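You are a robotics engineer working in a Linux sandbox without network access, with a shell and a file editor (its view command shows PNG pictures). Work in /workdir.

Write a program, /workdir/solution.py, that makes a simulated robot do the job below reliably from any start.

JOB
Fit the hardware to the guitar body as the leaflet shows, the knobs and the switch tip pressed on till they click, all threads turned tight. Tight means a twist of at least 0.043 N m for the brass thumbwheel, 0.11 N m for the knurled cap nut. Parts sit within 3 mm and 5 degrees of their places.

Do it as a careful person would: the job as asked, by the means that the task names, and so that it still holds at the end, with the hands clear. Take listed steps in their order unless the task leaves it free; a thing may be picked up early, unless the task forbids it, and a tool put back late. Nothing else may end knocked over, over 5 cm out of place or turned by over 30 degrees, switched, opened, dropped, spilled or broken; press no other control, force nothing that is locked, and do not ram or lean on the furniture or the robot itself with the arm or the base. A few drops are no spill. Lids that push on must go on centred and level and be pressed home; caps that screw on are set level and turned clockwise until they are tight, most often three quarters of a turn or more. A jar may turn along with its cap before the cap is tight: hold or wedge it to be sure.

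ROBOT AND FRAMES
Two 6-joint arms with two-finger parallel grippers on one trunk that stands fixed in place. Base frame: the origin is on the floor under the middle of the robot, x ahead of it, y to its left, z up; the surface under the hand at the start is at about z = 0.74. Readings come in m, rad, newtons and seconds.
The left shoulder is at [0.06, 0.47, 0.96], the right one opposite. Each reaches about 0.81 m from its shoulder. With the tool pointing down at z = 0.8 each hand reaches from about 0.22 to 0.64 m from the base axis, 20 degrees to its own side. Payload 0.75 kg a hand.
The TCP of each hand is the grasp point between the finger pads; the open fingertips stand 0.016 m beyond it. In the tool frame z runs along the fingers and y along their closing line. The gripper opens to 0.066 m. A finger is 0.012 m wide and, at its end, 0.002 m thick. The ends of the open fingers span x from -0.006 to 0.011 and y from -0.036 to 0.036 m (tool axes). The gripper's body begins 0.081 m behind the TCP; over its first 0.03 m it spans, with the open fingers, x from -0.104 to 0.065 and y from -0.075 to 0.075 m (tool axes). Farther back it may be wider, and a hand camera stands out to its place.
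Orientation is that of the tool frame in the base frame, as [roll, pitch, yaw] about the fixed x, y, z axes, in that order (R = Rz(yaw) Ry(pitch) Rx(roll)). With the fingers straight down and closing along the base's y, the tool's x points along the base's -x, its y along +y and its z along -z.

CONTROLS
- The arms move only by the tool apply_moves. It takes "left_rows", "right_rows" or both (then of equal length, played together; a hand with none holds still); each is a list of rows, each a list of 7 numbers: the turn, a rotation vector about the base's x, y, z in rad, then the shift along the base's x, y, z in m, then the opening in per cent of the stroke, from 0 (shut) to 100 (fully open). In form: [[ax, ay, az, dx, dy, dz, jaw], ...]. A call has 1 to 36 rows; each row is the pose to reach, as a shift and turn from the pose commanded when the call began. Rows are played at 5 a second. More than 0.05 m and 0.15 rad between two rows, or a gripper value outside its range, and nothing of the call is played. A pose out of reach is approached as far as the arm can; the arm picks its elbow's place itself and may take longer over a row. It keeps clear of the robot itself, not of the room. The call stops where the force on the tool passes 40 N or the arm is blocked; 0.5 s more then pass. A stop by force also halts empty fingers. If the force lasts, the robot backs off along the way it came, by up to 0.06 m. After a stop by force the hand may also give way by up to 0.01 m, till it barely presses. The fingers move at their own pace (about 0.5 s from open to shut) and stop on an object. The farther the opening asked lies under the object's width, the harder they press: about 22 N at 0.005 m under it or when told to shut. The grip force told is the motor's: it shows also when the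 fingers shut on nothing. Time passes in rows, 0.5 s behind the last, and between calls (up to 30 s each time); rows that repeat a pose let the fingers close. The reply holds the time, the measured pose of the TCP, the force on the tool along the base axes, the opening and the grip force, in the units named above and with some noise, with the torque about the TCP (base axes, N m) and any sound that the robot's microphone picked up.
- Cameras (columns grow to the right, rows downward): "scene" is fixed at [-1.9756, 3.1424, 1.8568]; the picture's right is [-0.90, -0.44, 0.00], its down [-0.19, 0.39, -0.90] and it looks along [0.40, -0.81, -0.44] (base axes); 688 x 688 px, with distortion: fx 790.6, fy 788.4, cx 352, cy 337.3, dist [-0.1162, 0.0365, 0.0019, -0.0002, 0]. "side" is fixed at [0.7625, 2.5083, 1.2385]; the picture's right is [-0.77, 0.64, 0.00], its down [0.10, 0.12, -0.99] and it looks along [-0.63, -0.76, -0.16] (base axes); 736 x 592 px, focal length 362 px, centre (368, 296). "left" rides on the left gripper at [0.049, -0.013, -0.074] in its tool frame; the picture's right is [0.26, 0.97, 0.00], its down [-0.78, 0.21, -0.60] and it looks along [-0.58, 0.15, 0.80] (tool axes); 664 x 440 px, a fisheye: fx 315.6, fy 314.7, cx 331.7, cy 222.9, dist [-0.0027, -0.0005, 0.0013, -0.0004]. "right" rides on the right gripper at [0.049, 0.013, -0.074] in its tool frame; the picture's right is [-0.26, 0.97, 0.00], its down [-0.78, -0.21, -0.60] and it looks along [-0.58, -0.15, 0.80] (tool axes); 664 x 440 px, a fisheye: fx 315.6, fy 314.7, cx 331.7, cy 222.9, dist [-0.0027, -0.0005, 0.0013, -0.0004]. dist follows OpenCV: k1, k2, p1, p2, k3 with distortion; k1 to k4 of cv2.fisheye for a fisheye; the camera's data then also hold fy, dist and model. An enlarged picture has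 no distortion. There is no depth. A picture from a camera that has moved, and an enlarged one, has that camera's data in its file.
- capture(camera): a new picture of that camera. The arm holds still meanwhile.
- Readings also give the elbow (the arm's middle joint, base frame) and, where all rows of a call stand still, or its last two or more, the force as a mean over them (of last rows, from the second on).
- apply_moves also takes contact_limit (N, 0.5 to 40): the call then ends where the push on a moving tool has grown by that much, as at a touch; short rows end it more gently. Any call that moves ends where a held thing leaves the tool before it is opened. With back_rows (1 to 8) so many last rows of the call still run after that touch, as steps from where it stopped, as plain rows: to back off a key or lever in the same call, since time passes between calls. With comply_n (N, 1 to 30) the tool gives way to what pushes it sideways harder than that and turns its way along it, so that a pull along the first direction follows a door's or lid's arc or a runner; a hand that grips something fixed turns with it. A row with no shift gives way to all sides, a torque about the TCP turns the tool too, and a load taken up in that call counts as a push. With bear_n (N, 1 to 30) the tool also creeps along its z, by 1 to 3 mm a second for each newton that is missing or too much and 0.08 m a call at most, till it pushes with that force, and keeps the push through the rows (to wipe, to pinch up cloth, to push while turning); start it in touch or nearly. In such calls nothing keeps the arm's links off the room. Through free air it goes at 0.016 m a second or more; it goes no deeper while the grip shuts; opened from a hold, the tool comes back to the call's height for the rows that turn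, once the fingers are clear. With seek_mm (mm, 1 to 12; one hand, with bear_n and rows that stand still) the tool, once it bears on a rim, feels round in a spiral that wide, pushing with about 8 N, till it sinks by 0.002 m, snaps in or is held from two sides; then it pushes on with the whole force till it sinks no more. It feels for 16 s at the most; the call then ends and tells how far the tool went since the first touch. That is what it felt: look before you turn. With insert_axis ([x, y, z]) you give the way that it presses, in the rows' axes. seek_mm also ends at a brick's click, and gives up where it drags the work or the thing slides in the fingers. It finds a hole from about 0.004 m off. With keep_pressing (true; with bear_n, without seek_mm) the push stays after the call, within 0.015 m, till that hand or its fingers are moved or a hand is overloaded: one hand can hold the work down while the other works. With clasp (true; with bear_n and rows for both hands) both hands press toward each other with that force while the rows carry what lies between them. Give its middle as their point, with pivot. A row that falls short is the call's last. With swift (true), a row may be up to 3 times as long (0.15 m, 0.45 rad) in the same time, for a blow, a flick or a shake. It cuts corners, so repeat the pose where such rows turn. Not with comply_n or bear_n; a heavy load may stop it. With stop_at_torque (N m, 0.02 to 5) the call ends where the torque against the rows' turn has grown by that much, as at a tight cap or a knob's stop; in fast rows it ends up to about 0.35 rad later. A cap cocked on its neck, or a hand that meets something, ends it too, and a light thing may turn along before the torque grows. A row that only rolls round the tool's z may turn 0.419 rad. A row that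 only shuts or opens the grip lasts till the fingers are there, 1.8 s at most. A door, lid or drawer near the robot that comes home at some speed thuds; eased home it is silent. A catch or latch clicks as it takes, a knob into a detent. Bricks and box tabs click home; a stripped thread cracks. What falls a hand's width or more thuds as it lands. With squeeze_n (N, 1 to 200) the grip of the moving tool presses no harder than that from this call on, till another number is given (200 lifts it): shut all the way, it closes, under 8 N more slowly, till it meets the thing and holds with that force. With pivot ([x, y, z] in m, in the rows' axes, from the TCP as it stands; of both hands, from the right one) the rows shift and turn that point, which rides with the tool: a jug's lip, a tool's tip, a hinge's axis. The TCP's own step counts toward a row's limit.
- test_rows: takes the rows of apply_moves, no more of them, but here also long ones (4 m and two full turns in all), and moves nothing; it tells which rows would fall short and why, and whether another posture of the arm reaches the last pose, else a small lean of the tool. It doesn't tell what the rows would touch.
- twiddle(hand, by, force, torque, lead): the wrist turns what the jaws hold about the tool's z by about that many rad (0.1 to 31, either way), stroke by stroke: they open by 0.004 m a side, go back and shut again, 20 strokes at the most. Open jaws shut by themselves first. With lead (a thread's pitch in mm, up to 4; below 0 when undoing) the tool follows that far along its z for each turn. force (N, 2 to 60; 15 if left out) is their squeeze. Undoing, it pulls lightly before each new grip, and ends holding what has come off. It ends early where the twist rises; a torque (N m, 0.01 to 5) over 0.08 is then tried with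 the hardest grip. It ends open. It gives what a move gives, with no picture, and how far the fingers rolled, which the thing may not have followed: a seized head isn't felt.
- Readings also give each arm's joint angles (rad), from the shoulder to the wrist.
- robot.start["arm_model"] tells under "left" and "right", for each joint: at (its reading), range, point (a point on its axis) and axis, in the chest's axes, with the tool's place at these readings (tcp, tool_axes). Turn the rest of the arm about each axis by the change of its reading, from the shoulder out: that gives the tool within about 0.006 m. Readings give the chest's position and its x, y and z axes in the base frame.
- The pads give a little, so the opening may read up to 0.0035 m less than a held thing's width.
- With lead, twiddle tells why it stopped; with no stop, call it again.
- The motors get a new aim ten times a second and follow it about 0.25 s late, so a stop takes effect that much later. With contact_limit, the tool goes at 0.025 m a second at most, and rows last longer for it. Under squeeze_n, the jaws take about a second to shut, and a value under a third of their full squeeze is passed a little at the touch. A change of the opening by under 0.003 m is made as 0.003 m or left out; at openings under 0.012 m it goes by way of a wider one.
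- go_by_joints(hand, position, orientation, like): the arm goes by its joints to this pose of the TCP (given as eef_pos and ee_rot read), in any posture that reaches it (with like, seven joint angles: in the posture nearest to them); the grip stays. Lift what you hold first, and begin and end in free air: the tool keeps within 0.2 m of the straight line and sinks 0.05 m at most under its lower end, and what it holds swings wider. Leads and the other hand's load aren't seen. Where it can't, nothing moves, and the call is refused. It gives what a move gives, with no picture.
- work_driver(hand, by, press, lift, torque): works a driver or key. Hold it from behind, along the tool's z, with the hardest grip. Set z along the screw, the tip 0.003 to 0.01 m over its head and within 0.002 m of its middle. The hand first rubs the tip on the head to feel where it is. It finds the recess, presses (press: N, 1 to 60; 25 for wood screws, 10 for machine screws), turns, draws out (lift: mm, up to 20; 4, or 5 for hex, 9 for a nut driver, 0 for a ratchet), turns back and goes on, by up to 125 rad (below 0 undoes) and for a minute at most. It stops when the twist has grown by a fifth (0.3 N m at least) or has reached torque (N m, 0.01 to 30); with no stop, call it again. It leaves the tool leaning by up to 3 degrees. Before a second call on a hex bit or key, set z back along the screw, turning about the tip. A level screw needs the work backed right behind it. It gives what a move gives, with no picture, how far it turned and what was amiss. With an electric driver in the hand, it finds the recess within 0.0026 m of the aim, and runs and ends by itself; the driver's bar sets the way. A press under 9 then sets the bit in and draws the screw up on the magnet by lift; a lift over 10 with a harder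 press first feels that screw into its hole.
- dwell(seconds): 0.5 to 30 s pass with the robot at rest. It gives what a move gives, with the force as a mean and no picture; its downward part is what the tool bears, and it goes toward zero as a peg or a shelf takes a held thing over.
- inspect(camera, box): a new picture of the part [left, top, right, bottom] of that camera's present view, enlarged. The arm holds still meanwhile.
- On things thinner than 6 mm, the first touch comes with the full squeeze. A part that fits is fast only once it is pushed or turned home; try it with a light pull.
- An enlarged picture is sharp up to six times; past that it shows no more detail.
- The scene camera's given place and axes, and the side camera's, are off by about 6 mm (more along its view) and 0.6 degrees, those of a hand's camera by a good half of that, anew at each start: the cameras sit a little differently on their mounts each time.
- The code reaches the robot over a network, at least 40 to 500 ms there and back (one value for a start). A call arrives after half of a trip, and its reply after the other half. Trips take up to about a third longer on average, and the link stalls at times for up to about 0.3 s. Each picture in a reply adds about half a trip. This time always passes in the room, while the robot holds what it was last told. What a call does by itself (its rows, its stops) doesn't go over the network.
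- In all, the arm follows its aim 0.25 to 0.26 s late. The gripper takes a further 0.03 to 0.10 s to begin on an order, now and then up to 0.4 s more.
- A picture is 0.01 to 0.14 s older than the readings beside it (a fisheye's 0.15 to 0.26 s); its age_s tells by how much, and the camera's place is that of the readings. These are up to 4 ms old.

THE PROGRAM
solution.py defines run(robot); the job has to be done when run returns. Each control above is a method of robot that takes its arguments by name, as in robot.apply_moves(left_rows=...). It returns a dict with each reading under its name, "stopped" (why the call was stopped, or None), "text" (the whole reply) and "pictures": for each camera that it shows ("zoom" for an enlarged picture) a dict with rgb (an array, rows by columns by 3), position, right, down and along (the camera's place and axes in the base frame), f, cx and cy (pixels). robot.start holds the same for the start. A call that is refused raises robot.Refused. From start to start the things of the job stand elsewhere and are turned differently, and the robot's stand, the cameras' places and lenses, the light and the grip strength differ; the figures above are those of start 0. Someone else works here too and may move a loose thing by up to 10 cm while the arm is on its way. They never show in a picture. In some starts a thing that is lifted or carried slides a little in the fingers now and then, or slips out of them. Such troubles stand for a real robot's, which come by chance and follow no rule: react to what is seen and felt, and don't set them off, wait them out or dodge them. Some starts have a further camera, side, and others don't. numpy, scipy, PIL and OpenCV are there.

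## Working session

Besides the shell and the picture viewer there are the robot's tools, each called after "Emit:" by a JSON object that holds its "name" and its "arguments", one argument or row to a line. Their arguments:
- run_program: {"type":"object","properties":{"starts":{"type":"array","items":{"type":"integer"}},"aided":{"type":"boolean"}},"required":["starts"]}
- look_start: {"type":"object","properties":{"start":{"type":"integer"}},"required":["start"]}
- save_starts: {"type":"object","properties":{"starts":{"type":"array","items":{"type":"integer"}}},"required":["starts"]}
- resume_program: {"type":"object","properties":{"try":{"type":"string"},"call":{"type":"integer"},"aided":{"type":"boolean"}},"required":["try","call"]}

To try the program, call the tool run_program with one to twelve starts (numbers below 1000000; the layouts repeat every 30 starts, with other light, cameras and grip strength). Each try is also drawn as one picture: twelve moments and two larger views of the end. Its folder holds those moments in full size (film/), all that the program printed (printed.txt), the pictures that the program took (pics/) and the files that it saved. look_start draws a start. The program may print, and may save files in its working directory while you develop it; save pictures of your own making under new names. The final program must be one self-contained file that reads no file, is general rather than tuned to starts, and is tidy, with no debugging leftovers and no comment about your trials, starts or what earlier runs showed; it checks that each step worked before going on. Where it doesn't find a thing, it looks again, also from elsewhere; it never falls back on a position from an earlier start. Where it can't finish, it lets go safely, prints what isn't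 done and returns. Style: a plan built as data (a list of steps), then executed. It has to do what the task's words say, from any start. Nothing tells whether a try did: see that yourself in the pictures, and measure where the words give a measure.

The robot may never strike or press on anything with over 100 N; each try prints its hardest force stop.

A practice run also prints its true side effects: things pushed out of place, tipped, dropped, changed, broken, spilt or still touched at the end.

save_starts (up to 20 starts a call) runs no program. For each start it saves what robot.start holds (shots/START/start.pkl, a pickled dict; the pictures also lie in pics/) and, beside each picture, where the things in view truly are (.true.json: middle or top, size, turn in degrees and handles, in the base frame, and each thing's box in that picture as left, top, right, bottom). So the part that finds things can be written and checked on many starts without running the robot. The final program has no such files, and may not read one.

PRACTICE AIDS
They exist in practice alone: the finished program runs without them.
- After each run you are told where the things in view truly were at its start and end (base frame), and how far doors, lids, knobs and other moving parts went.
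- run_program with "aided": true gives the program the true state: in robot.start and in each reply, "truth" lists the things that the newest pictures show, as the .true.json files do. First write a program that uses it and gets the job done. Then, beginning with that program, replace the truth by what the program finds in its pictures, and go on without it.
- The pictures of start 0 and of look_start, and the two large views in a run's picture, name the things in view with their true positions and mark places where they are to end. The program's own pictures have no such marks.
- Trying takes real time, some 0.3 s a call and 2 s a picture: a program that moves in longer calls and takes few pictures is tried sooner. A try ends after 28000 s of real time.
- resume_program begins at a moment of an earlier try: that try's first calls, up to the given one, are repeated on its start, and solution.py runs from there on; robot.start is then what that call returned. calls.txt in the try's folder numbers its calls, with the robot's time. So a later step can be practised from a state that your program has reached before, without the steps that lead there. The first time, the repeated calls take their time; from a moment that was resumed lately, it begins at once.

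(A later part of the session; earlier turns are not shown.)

View /tmp/a.png

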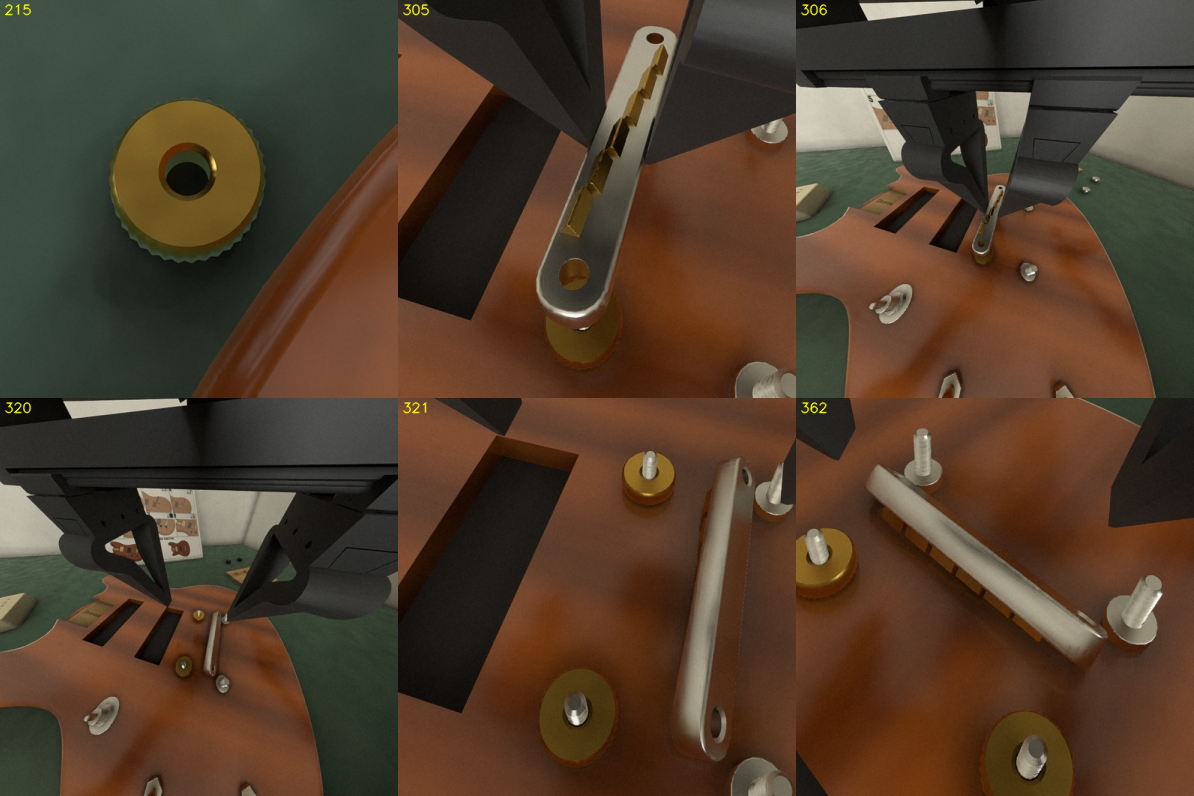

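```bash
cd /workdir && ls && wc -l src/*.py && cat src/00_head.py src/10_picture.py src/20_hand.py
```

```text
__pycache__
ba0.pkl
ba0.py
ba1.pkl
ba1.py
calls.py
dev
fing.pkl
fing.py
fing2.py
fing3.py
layouts.pkl
lg.sh
mk.sh
mont.py
outl.py
pics
pics1.pkl
pics2.pkl
runs
scenes.pkl
shots
solution.py
src
start0
summ.py
summ2.py
t1.pkl
t1.py
t10.py
t11.py
t12.py
t13.py
t14.py
t15.py
t16.py
t17.py
t18.py
t19.py
t2.py
t20.py
t21.py
t22.py
t23.py
t24.py
t25.py
t26.py
t27.py
t28.py
t29.py
t3.py
t30.py
t31.py
t32.py
t33.py
t34.py
t35.py
t36.py
t37.py
t38.py
t39.py
t4.py
t5.py
t6.py
t7.py
t8.py
t9.py
top.npy
   110 src/00_head.py
   268 src/10_picture.py
    63 src/20_hand.py
   113 src/30_guitar.py
   140 src/35_parts.py
    31 src/36_colour.py
    99 src/37_recognise.py
    50 src/40_kin.py
   245 src/50_arm.py
   112 src/55_chart.py
   105 src/60_world.py
    87 src/65_scene.py
   159 src/70_grasp.py
   247 src/80_job.py
   327 src/85_steps.py
    94 src/90_plan.py
  2250 total
"""Fit the hardware to the guitar body, following the leaflet.

All lengths are in metres unless they are multiplied by MM; poses are 4 x 4 matrices.
"""
from contextlib import suppress
from dataclasses import dataclass, replace
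from itertools import islice, product
from typing import Callable

import cv2
import numpy as np
from scipy.ndimage import gaussian_filter1d
from scipy.spatial.transform import Rotation

MM = 0.001
DEG = np.pi / 180
X, Y, Z = np.eye(3)
DOWN = np.diag([-1.0, 1.0, -1.0])
TABLE_Z = 0.74


class Trouble(Exception):
    """A step did not work out."""


# ---------------------------------------------------------------- geometry

def unit(v):
    v = np.asarray(v, float)
    return v / np.maximum(np.linalg.norm(v, axis=-1, keepdims=True), 1e-12)


def norm(v):
    return float(np.linalg.norm(v))


def turn(vector):
    """Rotation matrix of a rotation vector."""
    return cv2.Rodrigues(np.array(vector, float))[0]


def turn_vector(matrix):
    sine = (matrix[(2, 0, 1), (1, 2, 0)] - matrix[(1, 2, 0), (2, 0, 1)]) / 2
    cosine = (np.trace(matrix[:3, :3]) - 1) / 2
    if cosine < -0.9:
        return Rotation.from_matrix(matrix[:3, :3]).as_rotvec()
    return sine / np.sinc(np.arctan2(norm(sine), cosine) / np.pi)


def turn_onto(a, b):
    """The shortest rotation that takes the direction a to the direction b."""
    axis = np.cross(unit(a), unit(b))
    return turn(unit(axis) * np.arctan2(norm(axis), unit(a) @ unit(b)))


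def angle_between(a, b):
    return float(np.arccos(np.clip(unit(a) @ unit(b), -1, 1)))


def wrap(angle):
    return (angle + np.pi) % (2 * np.pi) - np.pi


def pose(place=(0, 0, 0), rotation=None):
    out = np.eye(4)
    out[:3, 3] = place
    if rotation is not None:
        out[:3, :3] = rotation[:3, :3]
    return out


def flat_pose(x, y, z, yaw=0.0):
    return pose((x, y, z), turn(Z * yaw))


def yaw_of(frame):
    return float(np.arctan2(frame[1, 0], frame[0, 0]))


def inverse(frame):
    return pose(-frame[:3, :3].T @ frame[:3, 3], frame[:3, :3].T)


def carry(frame, points):
    return np.asarray(points, float) @ frame[:3, :3].T + frame[:3, 3]


def nudged(frame, step):
    """The frame shifted by step[:3] and turned about its own origin by step[3:], in outer axes."""
    return pose(frame[:3, 3] + step[:3], turn(step[3:]) @ frame[:3, :3])


def difference(target, frame):
    """The step with which nudged() takes the frame to the target."""
    return np.r_[target[:3, 3] - frame[:3, 3], turn_vector(target[:3, :3] @ frame[:3, :3].T)]


def raised(frame, height):
    return pose(frame[:3, 3] + Z * height, frame)


def circle(centre, radius, angles):
    out = np.c_[np.cos(angles), np.sin(angles), np.zeros(len(angles))]
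    return np.asarray(centre, float) + radius * out


def around(count):
    return np.arange(count) * 2 * np.pi / count


# ---------------------------------------------------------------- pictures and edge fitting

class Lens:
    """A pinhole or fisheye projection between camera coordinates and pixels."""

    def __init__(self, data):
        self.focal = np.array([data["f"], data.get("fy", data["f"])], float)
        self.centre = np.array([data["cx"], data["cy"]], float) - 0.5
        self.fisheye = np.array(data["dist"][:4]) if data.get("model") == "fisheye" else None
        self.size = np.array(data["rgb"].shape[1::-1])

    def bend(self, angle):
        return 1 + angle ** 2 * np.polyval(self.fisheye[::-1], angle ** 2)

    def pixels(self, points):
        points = np.atleast_2d(points)
        if self.fisheye is None:
            scale = 1 / np.maximum(points[:, 2], 1e-4)
        else:
            radius = np.maximum(np.hypot(points[:, 0], points[:, 1]), 1e-9)
            angle = np.arctan2(radius, points[:, 2])
            scale = angle * self.bend(angle) / radius
        return points[:, :2] * scale[:, None] * self.focal + self.centre

    def rays(self, pixels):
        flat = (np.atleast_2d(pixels) - self.centre) / self.focal
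        if self.fisheye is None:
            return unit(np.c_[flat, np.ones(len(flat))])
        radius = np.maximum(np.hypot(*flat.T), 1e-9)
        angle = radius / self.bend(radius / self.bend(radius))
        return np.c_[flat * (np.sin(angle) / radius)[:, None], np.cos(angle)]

    def shows(self, pixels, margin=4):
        return ((pixels > margin) & (pixels < self.size - 1 - margin)).all(1)


class Picture(Lens):
    """A picture with the place of its camera and the solids (camera frame) that block its view."""

    def __init__(self, data, camera=None, blockers=(), cloth=None):
        super().__init__(data)
        self.image = np.asarray(data["rgb"], np.float32)[..., :3]
        self.camera = camera
        self.blockers = list(blockers)
        self.cloth = cloth
        self.zoom = self.focal[0] / 315

    def colours(self, pixels, image=None):
        pixels = pixels.astype(np.float32)
        return cv2.remap(self.image if image is None else image, pixels[..., 0], pixels[..., 1],
                         cv2.INTER_LINEAR, borderMode=cv2.BORDER_REPLICATE)

    def blocked(self, points, margin=0.012):
        out = points[:, 2] < 0.01
        for solid in self.blockers:
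            out |= behind(points, solid, margin)
        return out

    def sight(self, points):
        """Which points of the room are in clear view, and their pixels."""
        points = carry(inverse(self.camera), points)
        pixels = self.pixels(points)
        seen = self.shows(pixels) & (unit(points)[:, 2] > 0.5)
        seen[seen] = ~self.blocked(points[seen], 0.03)
        return seen, pixels


def outline_of(points):
    """Indices, in order, of the camera-frame points that make the outline of their convex hull."""
    flat = points[:, :2] / np.maximum(points[:, 2:], 1e-3)
    return cv2.convexHull((flat * 1000).astype(np.float32), returnPoints=False).ravel()


def behind(points, solid, margin):
    """Which points appear inside a convex solid's outline, widened by an angle."""
    corners = solid[outline_of(solid)]
    walls = unit(np.cross(corners, np.roll(corners, -1, 0)))
    walls *= np.sign(walls @ corners.mean(0))[:, None]
    return (unit(points) @ walls.T).min(1) > -margin


@dataclass
class Edges:
    """Points on edges, with the direction of each edge, its outer side and the colour inside it.

    A colour of zero stands for any contrast."""
    points: np.ndarray
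    along: np.ndarray
    outward: np.ndarray
    colour: np.ndarray

    def __add__(self, other):
        return Edges(*(np.vstack(pair) for pair in zip(vars(self).values(), vars(other).values())))

    def only(self, keep):
        return Edges(*(column[keep] for column in vars(self).values()))

    def seen_from(self, frame):
        rotation = frame[:3, :3].T
        return Edges(carry(frame, self.points), self.along @ rotation, self.outward @ rotation,
                     self.colour)


ANY = (0, 0, 0)
BRIGHT = (0, 0.2, 0.8)
DARK = (-0.7, -0.3, 0)
GOLD = (0, 1, -0.6)
NO_EDGES = Edges(*np.zeros((4, 0, 3)))


def line_edges(start, end, outward, count, colour, spare=0.08):
    start, end = np.asarray(start, float), np.asarray(end, float)
    points = start + np.linspace(spare, 1 - spare, count)[:, None] * (end - start)
    return Edges(points, *(np.tile(np.asarray(v, float), (count, 1))
                           for v in (unit(end - start), outward, colour)))


def ring_edges(centre, radius, angles, colour):
    outward = circle((0, 0, 0), 1, angles)
    return Edges(circle(centre, radius, angles), np.cross(Z, outward), outward,
                 np.tile(np.asarray(colour, float), (len(angles), 1)))


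def silhouette_edges(solid, frame, count, colour):
    """The outline of a convex solid whose pose in the camera frame is given."""
    seen = carry(frame, solid)
    order = outline_of(seen)
    order = np.r_[order, order[0]]
    run = np.r_[0, np.cumsum(np.linalg.norm(np.diff(unit(seen[order]), axis=0), axis=1))]
    spots = (np.arange(count) + 0.5) / count * run[-1]
    side = np.searchsorted(run, spots) - 1
    share = (spots - run[side]) / (run[side + 1] - run[side])
    start, end = solid[order[side]], solid[order[side + 1]]
    points = start + share[:, None] * (end - start)
    outward = unit(np.cross(end - start, points - inverse(frame)[:3, 3]))
    outward *= np.sign(((points - solid.mean(0)) * outward).sum(1))[:, None]
    return Edges(points, unit(end - start), outward, np.tile(np.asarray(colour, float), (count, 1)))


def project_edges(picture, edges):
    """Of camera-frame edges: which are in view, their pixels and their outward picture normals."""
    pixels = picture.pixels(edges.points)
    along = unit(picture.pixels(edges.points + 1e-4 * edges.along) - pixels)
    normals = np.c_[along[:, 1], -along[:, 0]]
    outward = picture.pixels(edges.points + 1e-4 * edges.outward) - pixels
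    normals[(outward * normals).sum(1) < 0] *= -1
    keep = picture.shows(pixels) & ~picture.blocked(edges.points)
    return keep, pixels, normals


def edge_response(slopes, colour):
    """How strongly colour slopes (outward; edge, sample, channel) look like the wanted edges."""
    signed = -np.einsum("nsc,nc->ns", slopes, colour)
    free = ~colour.any(1)
    return np.where(free[:, None], np.linalg.norm(slopes, axis=2) / 1.7, signed)


def find_edges(picture, pixels, normals, colour, reach):
    """The offset along each normal of the best edge within reach, and its strength."""
    blur = max(1.0, picture.zoom / 4)
    half = int(np.ceil(reach + 3 * blur))
    steps = np.arange(-half, half + 1.0)
    sideways = np.c_[-normals[:, 1], normals[:, 0]]
    profile = sum(picture.colours((pixels + side * sideways)[:, None]
                                  + steps[:, None] * normals[:, None]) for side in (-1, 0, 1)) / 3
    response = edge_response(gaussian_filter1d(profile, blur, axis=1, order=1, mode="nearest"), colour)
    response *= blur
    middle = response[:, 1:-1]
    peak = (middle >= response[:, 2:]) & (middle > response[:, :-2]) & (abs(steps[1:-1]) <= reach)
    merit = peak * np.sqrt(np.maximum(middle, 0)) * np.exp(-0.7 * (steps[1:-1] / reach) ** 2)
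    best, row = merit.argmax(1) + 1, np.arange(len(pixels))
    before, top, after = (response[row, best + k] for k in (-1, 0, 1))
    fine = 0.5 * (before - after) / np.minimum(before - 2 * top + after, -1e-6)
    return steps[best] + np.clip(fine, -1, 1), np.where(merit.max(1) > 0, top, 0)


def best_shift(picture, edges, span, clip=10.0):
    """The turn of the view, within an angle, that best lays camera-frame edges on the picture."""
    keep, pixels, normals = project_edges(picture, edges)
    if keep.sum() < 6:
        return np.eye(3), -np.inf
    pixels, normals, colour = pixels[keep], normals[keep], edges.colour[keep]
    reach = span * picture.focal[0]
    blur = max(1.0, reach / 22)
    smooth = cv2.GaussianBlur(picture.image, (0, 0), blur)
    grid = np.linspace(-reach, reach, 2 * int(reach / blur) + 1)
    shifts = np.stack(np.meshgrid(grid, grid), -1).reshape(-1, 2)
    spots = pixels[:, None] + shifts
    slopes = (picture.colours(spots + blur * normals[:, None], smooth)
              - picture.colours(spots - blur * normals[:, None], smooth)) / 2
    merit = np.clip(edge_response(slopes, colour), -0.3 * clip, clip).mean(0)
    middle = pixels.mean(0)
    return (turn_onto(picture.rays(middle)[0], picture.rays(middle + shifts[merit.argmax()])[0]),
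            float(merit.max()))


@dataclass
class Fit:
    """A fitted pose (camera frame), the picture's information on it, and the edge points found or not."""
    frame: np.ndarray
    information: np.ndarray
    matched: int
    missed: int

    @property
    def share(self):
        return self.matched / max(1, self.matched + self.missed)


def fit_edges(picture, edges_at, start, expected, spread, reaches, faint=4.0):
    """Fit a pose in the camera frame to the picture's edges.

    edges_at(frame) gives the thing's edges in its own frame; expected and spread are the mean and
    covariance (of a nudge) known beforehand; reaches are the search widths in unenlarged pixels."""
    prior = np.linalg.inv(spread)
    frame, information, close = start, np.zeros((6, 6)), np.zeros(0, bool)
    grain = 0.3 * max(1.0, picture.zoom / 2)
    for reach in reaches:
        edges = edges_at(frame)
        keep, pixels, normals = project_edges(picture, edges.seen_from(frame))
        if keep.sum() < 4:
            return Fit(frame, np.zeros((6, 6)), 0, 0)
        edges, pixels, normals = edges.only(keep), pixels[keep], normals[keep]
        reach = max(2.0, reach * picture.zoom)
        offset, strength = find_edges(picture, pixels, normals, edges.colour, reach)
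        found = pixels + offset[:, None] * normals
        trust = np.clip(strength / faint - 0.5, 0, 1)

        def misses(trial):
            return ((picture.pixels(carry(trial, edges.points)) - found) * normals).sum(1)

        for _ in range(3):
            miss = misses(frame)
            slope = np.stack([misses(nudged(frame, 1e-6 * e)) - miss for e in np.eye(6)], 1) / 1e-6
            weight = trust / (1 + (miss / max(1.3 * grain, 0.2 * reach)) ** 2) / (2 * grain) ** 2
            information = slope.T @ (slope * weight[:, None])
            pull = slope.T @ (weight * miss) + prior @ difference(frame, expected)
            frame = nudged(frame, -np.linalg.solve(information + prior, pull))
        close = (trust > 0.3) & (abs(misses(frame)) < 3.5 * grain)
    return Fit(frame, information, int(close.sum()), int((~close).sum()))


def spread_of(shift, tilt, axes=None):
    """Covariance of a nudge from its standard deviations along and about the given axes."""
    spread = np.diag(np.r_[np.broadcast_to(shift, 3), np.broadcast_to(tilt, 3)] ** 2)
    both = np.kron(np.eye(2), np.eye(3) if axes is None else axes[:3, :3])
    return both @ spread @ both.T


def lock_on(picture, edges_at, guess, expected, spread, span, good=0.8):
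    """Fit a pose from a guess that may be turned by up to the span and somewhat off in distance."""
    middle = carry(guess, edges_at(guess).points.mean(0))
    trials = []
    for roll in np.linspace(-span, span, 2 * int(span / (2.5 * DEG)) + 1) if span > 2.5 * DEG else [0.0]:
        for scale in (-0.3 * span, 0, 0.3 * span) if span > 2.5 * DEG else [0.0]:
            frame = pose(middle * scale, turn(unit(middle) * roll)) @ guess
            swing, merit = best_shift(picture, edges_at(frame).seen_from(frame), span)
            trials.append((merit, pose(rotation=swing) @ frame))
    best = None
    for _, frame in sorted(trials, key=lambda trial: -trial[0])[:4]:
        fit = fit_edges(picture, edges_at, frame, expected, spread, (5, 4, 3, 2, 1.5, 1, 0.7))
        if best is None or fit.matched > best.matched:
            best = fit
        if best.share > good:
            break
    return best


# ---------------------------------------------------------------- the hand and its camera

FINGER_TIP, PAD_X = 15 * MM, 3 * MM
FINGER_SOLIDS = [np.array(corners) * MM for corners in (
    [(-1, 0, 15), (9, 0, 15), (9, 2, 15), (-30, 8, -58), (-30, 16, -58), (16, 17, -22),
     (21, 4, -38), (21, 24, -42)],
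    [(27, 5, -45), (27, 26, -45), (27, 5, -57), (27, 28, -59), (15, 5, -64), (15, 36, -64),
     (-30, 8, -66), (-30, 36, -66), (21, 4, -38), (21, 24, -40)])]


def finger_solids(width):
    """Convex pieces of both fingers in the tool frame."""
    return [(solid + Y * width / 2) * (1, side, 1) for side in (1, -1) for solid in FINGER_SOLIDS]


def finger_points(width):
    """Points all over the lower part of both fingers in the tool frame."""
    up, across, out, side = np.meshgrid(np.arange(0, 41, 4), np.linspace(0, 1, 5), (0, 0.5, 1), (1, -1))
    x = -1 - 0.4 * up + across * (10 + 0.6 * up)
    return np.stack([x, side * (width / 2 / MM + out * (2 + 0.4 * up)), 15 - up], -1).reshape(-1, 3) * MM


BODY_POINTS = np.vstack(
    [np.stack(np.meshgrid(np.linspace(-104, 65, 12), np.linspace(-75, 75, 11), -81), -1).reshape(-1, 3),
     circle((49, 0, -68), 22, around(10))]
    + [circle((0, 0, z), 60, around(16)) for z in (-130, -170, -210, -240)]) * MM


def leaning(place, lean, azimuth):
    """A tool pose whose fingers point forward along an azimuth by the lean, the camera behind them."""
    return pose(place, turn(Z * azimuth) @ turn(-Y * lean) @ DOWN)


def finger_edges(camera_side, width):
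    """The finger edges that stand out against the table in the hand's camera."""
    dim = (-0.3, -1, 0)
    out = NO_EDGES
    for side in (1, -1):
        def at(x, y, z):
            return x * MM, side * (y * MM + width / 2), z * MM
        out += line_edges(at(-0.99, 0, 14.49), at(-13.94, 3.64, -21), -X, 10, dim, 0.05)
        out += line_edges(at(-0.99, 0, 14.49), at(8.9, 0, 14.55), Z, 6, dim, 0.2)
        out += line_edges(at(8.9, 2.02, 14.55), at(14.5, 14.8, -13.9), (1, side, 0), 10, dim, 0.06)
    return out


def calibrate_mount(picture, mount, width):
    """The camera's true place on the hand, from where the fingers appear in its picture."""
    edges = finger_edges(np.sign(mount[1, 3]), width)
    seen = edges.seen_from(inverse(mount))
    _, _, normals = project_edges(picture, seen)
    grid = np.arange(-10, 11) * MM
    shifts = np.stack(np.meshgrid(grid, grid, grid), -1).reshape(-1, 3)
    spots = picture.pixels((seen.points[:, None] + shifts).reshape(-1, 3)).reshape(len(normals), -1, 2)
    smooth = cv2.GaussianBlur(picture.image[..., 1], (0, 0), 2)
    slope = (picture.colours(spots + normals[:, None], smooth)
             - picture.colours(spots - normals[:, None], smooth)) / 2
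    start = pose(shifts[np.minimum(abs(slope), 5).sum(0).argmax()]) @ inverse(mount)
    fit = fit_edges(picture, lambda frame: edges, start, inverse(mount),
                    spread_of(3 * MM, 0.35 * DEG), (4, 2, 2), faint=3.0)
    return inverse(fit.frame), fit
```

```bash
cd /workdir && cat src/80_job.py
```

```text
# ---------------------------------------------------------------- looking about and handling parts
# Poses are given for the right arm and mirrored for the left one.

PARKED = (0.28, -0.40, -0.15, 0.0)
SURVEY_VIEWS = [(0.30, -0.40, -0.25, 0.0), (0.57, -0.45, 0.0, -0.3), (0.47, -0.30, -0.25, 0.3),
                (0.32, -0.25, -0.25, 0.3), (0.27, -0.05, -0.25, 0.3)]
SEARCH_VIEWS = [(0.32, -0.06, -0.2, 0.0), (0.42, -0.2, 0.0, 0.8), (0.26, -0.15, -0.25, 0.5)]
GUITAR_VIEWS = [(0.0, 0.0, 0.13, 0.17), (0.2, 1.2, 0.09, 0.17), (0.6, 0.3, 0.02, 0.15)]
GUITAR_FEATURES = np.array([(-120, -120, 0), (50, -110, 20), (50, 110, 0), (-100, 30, 0), (-50, 110, 0)]) * MM
GOOD_MERIT, POOR_MERIT = 0.6, 0.38


class Bench:
    """Both arms, and what they know of the table."""

    def __init__(self, robot):
        self.robot = robot
        self.arms = {side: Arm(robot, side) for side in ("left", "right")}
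        self.tracker = Tracker(list(self.arms.values()))
        self.scene = Scene(self.tracker)
        self.arm = None
        self.failed_grasps, self.false_parts = [], []
        self.kept_clear = np.zeros(GRID_X.shape, bool)

    def view(self, arm, x, y, lean, azimuth):
        return leaning((x, y * arm.mirror, 1.0), lean, azimuth * arm.mirror)

    def park(self, arm):
        arm.rise()
        arm.jump(self.view(arm, *PARKED))

    def use(self, side):
        """Work with one arm; the other one gets out of its way."""
        if self.arm not in (None, self.arms[side]):
            self.park(self.arm)
        self.arm = self.arms[side]
        return self.arm

    def wide_picture(self, tool):
        arm = self.arm
        if arm.jaw < STROKE:
            arm.rise()
            arm.grip(STROKE, 2)
        arm.travel(arm.drawn_in(tool))
        return arm.look()

    def search_guitar(self):
        """Find the guitar by its outline, wherever it lies."""
        for view in SEARCH_VIEWS:
            picture = self.wide_picture(self.view(self.arm, *view))
            for place, guess in guitar_guesses(picture)[:12:4]:
                self.tracker.restart(place)
                if self.tracker.observe(self.arm, picture, guess) is not None:
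                    return
        raise Trouble("the guitar body can't be found")

    def glance_at_guitar(self, *in_the_way):
        """The guitar's pose as the arm sees it from where it is, past some parts; or None."""
        arm = self.arm
        picture = arm.look(carry(self.tracker.guitar, GUITAR_FEATURES))
        for part in list(in_the_way) + ([arm.held.seen_from(arm.tool)] if arm.held else []):
            picture.blockers.append(carry(inverse(arm.camera), part.envelope))
        self.tracker.loosen(0.1 * MM, 0.03 * DEG)
        guitar = self.tracker.observe(arm, picture)
        if guitar is None:
            spread = self.tracker.spread.copy()
            self.tracker.loosen(6 * MM, 2 * DEG)
            guitar = self.tracker.observe(arm, picture)
            if guitar is None:
                self.tracker.spread = spread
        return guitar

    def study_guitar(self, views=GUITAR_VIEWS):
        """Look at the guitar from several sides, which also tells the arm's joint errors."""
        arm = self.arm
        for lean, azimuth, ahead, distance in views:
            middle = carry(self.tracker.guitar, GUITAR_FEATURES.mean(0))
            tool = leaning(middle, lean, azimuth * arm.mirror) @ pose((ahead, 0, -distance))
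            arm.travel(arm.drawn_in(pose(X * max(0, 0.3 - tool[0, 3])) @ tool))
            if self.glance_at_guitar() is None:
                self.search_guitar()

    def survey(self):
        return [self.wide_picture(self.view(self.arm, *view)) for view in SURVEY_VIEWS]

    def look_about(self, place):
        """Chart the neighbourhood of a place anew."""
        azimuth = self.arm.bearing(place)
        tools = [leaning((*place[:2], 1.0), -0.1, azimuth + twist) @ pose(0.1 * X) for twist in (0.6, -0.6)]
        self.scene.update([self.wide_picture(pose(X * max(0, 0.27 - tool[0, 3])) @ tool) for tool in tools])

    def candidates(self, kind):
        """The loose parts that may be of a kind, those near the arm and not yet in doubt first."""
        def rank(part):
            doubts = sum(norm((part.middle - place)[:2]) < 12 * MM for place in self.false_parts)
            return doubts, part.kind is not kind, part.merit < 0.45, norm(part.middle - self.arms[kind.side].shoulder)

        return [part for part in sorted(self.scene.loose, key=rank) if rank(part)[0] < 2 and part.kind is kind]

    def find(self, kind, choose):
        """A loose part of a kind, examined closely. choose(part) gives the grasp to look from, if any."""
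        searches = [kind.side, "left" if kind.side == "right" else "right", kind.side]
        for _ in range(10):
            for guess in self.candidates(kind)[:1]:
                part = self.examine(guess, choose(guess))
                if part is None:
                    self.false_parts.append(guess.middle)
                    self.look_about(guess.middle)
                elif part.kind is kind:
                    return part
                break
            else:
                if not searches:
                    break
                self.use(searches.pop(0))
                self.scene.update(self.survey())
        raise Trouble(f"no {kind.name} can be found")

    def any_grasp(self, part):
        """Take up the arm that best reaches a part, and give its best grasp if it has one."""
        room = Room(self.scene.heights(part))
        sides = sorted(self.arms, key=lambda side: side != part.kind.side)
        for side in sides:
            for grasp in room.grasps(self.arms[side], part, self.failed_grasps):
                self.use(side)
                return grasp
        self.use(min(sides, key=lambda side: norm(part.middle - self.arms[side].shoulder)))
        return None

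    def close_picture(self, part, tool):
        arm = self.arm
        arm.jaw = STROKE
        arm.travel(arm.drawn_in(raised(tool, HOVER)))
        return arm.look(part.surroundings(12 * MM))

    def examine(self, guess, grasp):
        """What really lies where a part was seen, or None; doubtful cases get more views."""
        if grasp:
            self.use(guess.kind.side)
        grasp = grasp or self.any_grasp(guess) or Grasp(LEANS[-5], self.arm.bearing(guess.middle) - guess.heading)
        floors = self.scene.floors_at(guess)
        pictures = [self.close_picture(guess, grasp.tool(guess))]
        pool = readings(pictures[0], guess, floors, 10 * MM)[:3]
        part = pool[0]
        uneven = len(floors) > 1 and guess.kind is not WHEEL
        if part.merit > POOR_MERIT and (part.tilt > 8 * DEG or part.merit < GOOD_MERIT or uneven):
            room, azimuth = Room(self.scene.heights()), guess.heading + grasp.twist
            for twist in (1.1, -1.1):
                for lean in LEANS[LEANS >= 0]:
                    tool = leaning(part.middle + Z * 8 * MM, lean, azimuth + twist) @ pose(-Z * FINGER_TIP)
                    if room.crowding(raised(tool, HOVER), STROKE) < 1 and self.arm.reaches(raised(tool, HOVER)):
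                        pictures.append(self.close_picture(part, tool))
                        pool += readings(pictures[-1], guess, floors, 10 * MM)[:2]
                        break
            part = agreed(pictures, pool)
        self.scene.loose = [other for other in self.scene.loose if other is not guess]
        if part.merit < POOR_MERIT:
            return None
        self.scene.loose.append(part)
        return part

    def pick(self, part, grasp):
        """Take a part and lift it. Returns whether that worked."""
        arm, seen = self.arm, part
        way = difference(arm.drawn_in(raised(grasp.tool(part), HOVER)), arm.tool)
        if norm(way[:3]) > 8 * MM or norm(way[3:]) > 0.12:
            picture = self.close_picture(part, grasp.tool(part))
            seen = refined(picture, slid(picture, part, part.kind.edges, 3 * MM), (1.5 * MM, 2.5 * DEG))
            if seen.merit < min(POOR_MERIT, part.merit - 0.25):
                return False
        tool = grasp.tool(seen)
        arm.jaw = grasp.opening(seen)
        arm.move(arm.drawn_in(raised(tool, 0.7 * HOVER)), 12 * MM)
        miss = arm.settle(tool, 1.3 * MM, 0.8 * MM, tries=5)
        if norm(miss[:3]) < 3.5 * MM:
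            arm.grip(0)
        if not -4 * MM < arm.width - seen.width < 2 * MM:
            self.failed_grasps.append(tool)
            self.let_go(grasp.opening(seen))
            return False
        self.scene.loose.remove(part)
        arm.held = grasp.held(seen, arm.tool)
        arm.move(arm.drawn_in(raised(arm.tool, 0.04)), 12 * MM)
        self.look_in_hand()
        return True

    def look_in_hand(self):
        arm = self.arm
        part = arm.held.seen_from(arm.tool)
        seen = in_hand(arm.look(part.surroundings(5 * MM)), part, arm.tool)
        if seen.merit > POOR_MERIT:
            arm.held = seen.seen_from(inverse(arm.tool))

    def let_go(self, opening=None):
        """Ease off, open the fingers a little and lift the hand clear."""
        arm = self.arm
        arm.grip(arm.jaw, 1)
        arm.held = None
        self.tracker.loosen(1 * MM, 0.3 * DEG)
        arm.grip(opening or min(arm.width + 10 * MM, STROKE), 3)
        arm.move(arm.drawn_in(raised(arm.tool, HOVER)), 10 * MM)

    def put_down(self, lean=None):
        """Put the held part on a bare place, with a lean of the hand or else as upright as it can be."""
        arm = self.arm
        if lean is None:
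            lean = np.arctan2(-arm.held.frame[0, 2], -arm.held.frame[2, 2])
            lean = np.clip(lean, LEANS[0], LEANS[-1]) if abs(lean) < 65 * DEG else 0.0
        tool = Room(self.scene.heights()).put_down(arm, arm.held, lean, self.kept_clear)
        if tool is None:
            raise Trouble(f"there is no room for the {arm.held.kind.name}")
        arm.travel(arm.drawn_in(raised(tool, 15 * MM)))
        arm.move(raised(tool, -1 * MM), 5 * MM)
        part = arm.held.seen_from(arm.tool)
        self.let_go()
        self.scene.loose.append(part)

    def restage(self, part):
        """Move a part to a handy place, and nearer to upright if it is not."""
        self.any_grasp(part)
        arm, room = self.arm, Room(self.scene.heights(part))
        righting = [(grasp, righting_lean(part, grasp))
                    for grasp in room.grasps(arm, part, self.failed_grasps,
                                             lambda grasp: righting_lean(part, grasp) is not None)
                    if room.crowding(grasp.tool(part), grasp.opening(part)) < 8]
        plain = [(grasp, grasp.lean) for grasp in islice(room.grasps(arm, part, self.failed_grasps), 12)]
        if not plain or abs(plain[0][0].askew(part)) > 35 * DEG:
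            tool = room.rake(arm, part)
            if tool is not None:
                return self.rake(part, tool)
        for grasp, lean in righting + plain:
            if room.put_down(arm, grasp.held(part, grasp.tool(part)), lean, self.kept_clear) is not None:
                if self.pick(part, grasp):
                    self.put_down(None if part.tilt < 50 * DEG else lean)
                return None
        raise Trouble(f"the {part.kind.name} can't be moved")

    def rake(self, part, tool):
        """Drag a part nearer with the fingertips, from a pose at which they touch it."""
        arm = self.arm
        arm.travel(arm.drawn_in(raised(tool, HOVER)))
        arm.grip(RAKE_OPENING, 3)
        arm.settle(arm.drawn_in(raised(tool, 8 * MM)), 2 * MM, tries=3)
        arm.move(arm.drawn_in(raised(tool, -4 * MM)), 4 * MM)
        arm.move(pose(-unit(tool[:3, 2] * (1, 1, 0)) * RAKE_WAY) @ raised(tool, -4 * MM), 6 * MM)
        arm.move(raised(arm.tool, HOVER), 10 * MM)
        self.look_about(part.middle)
```

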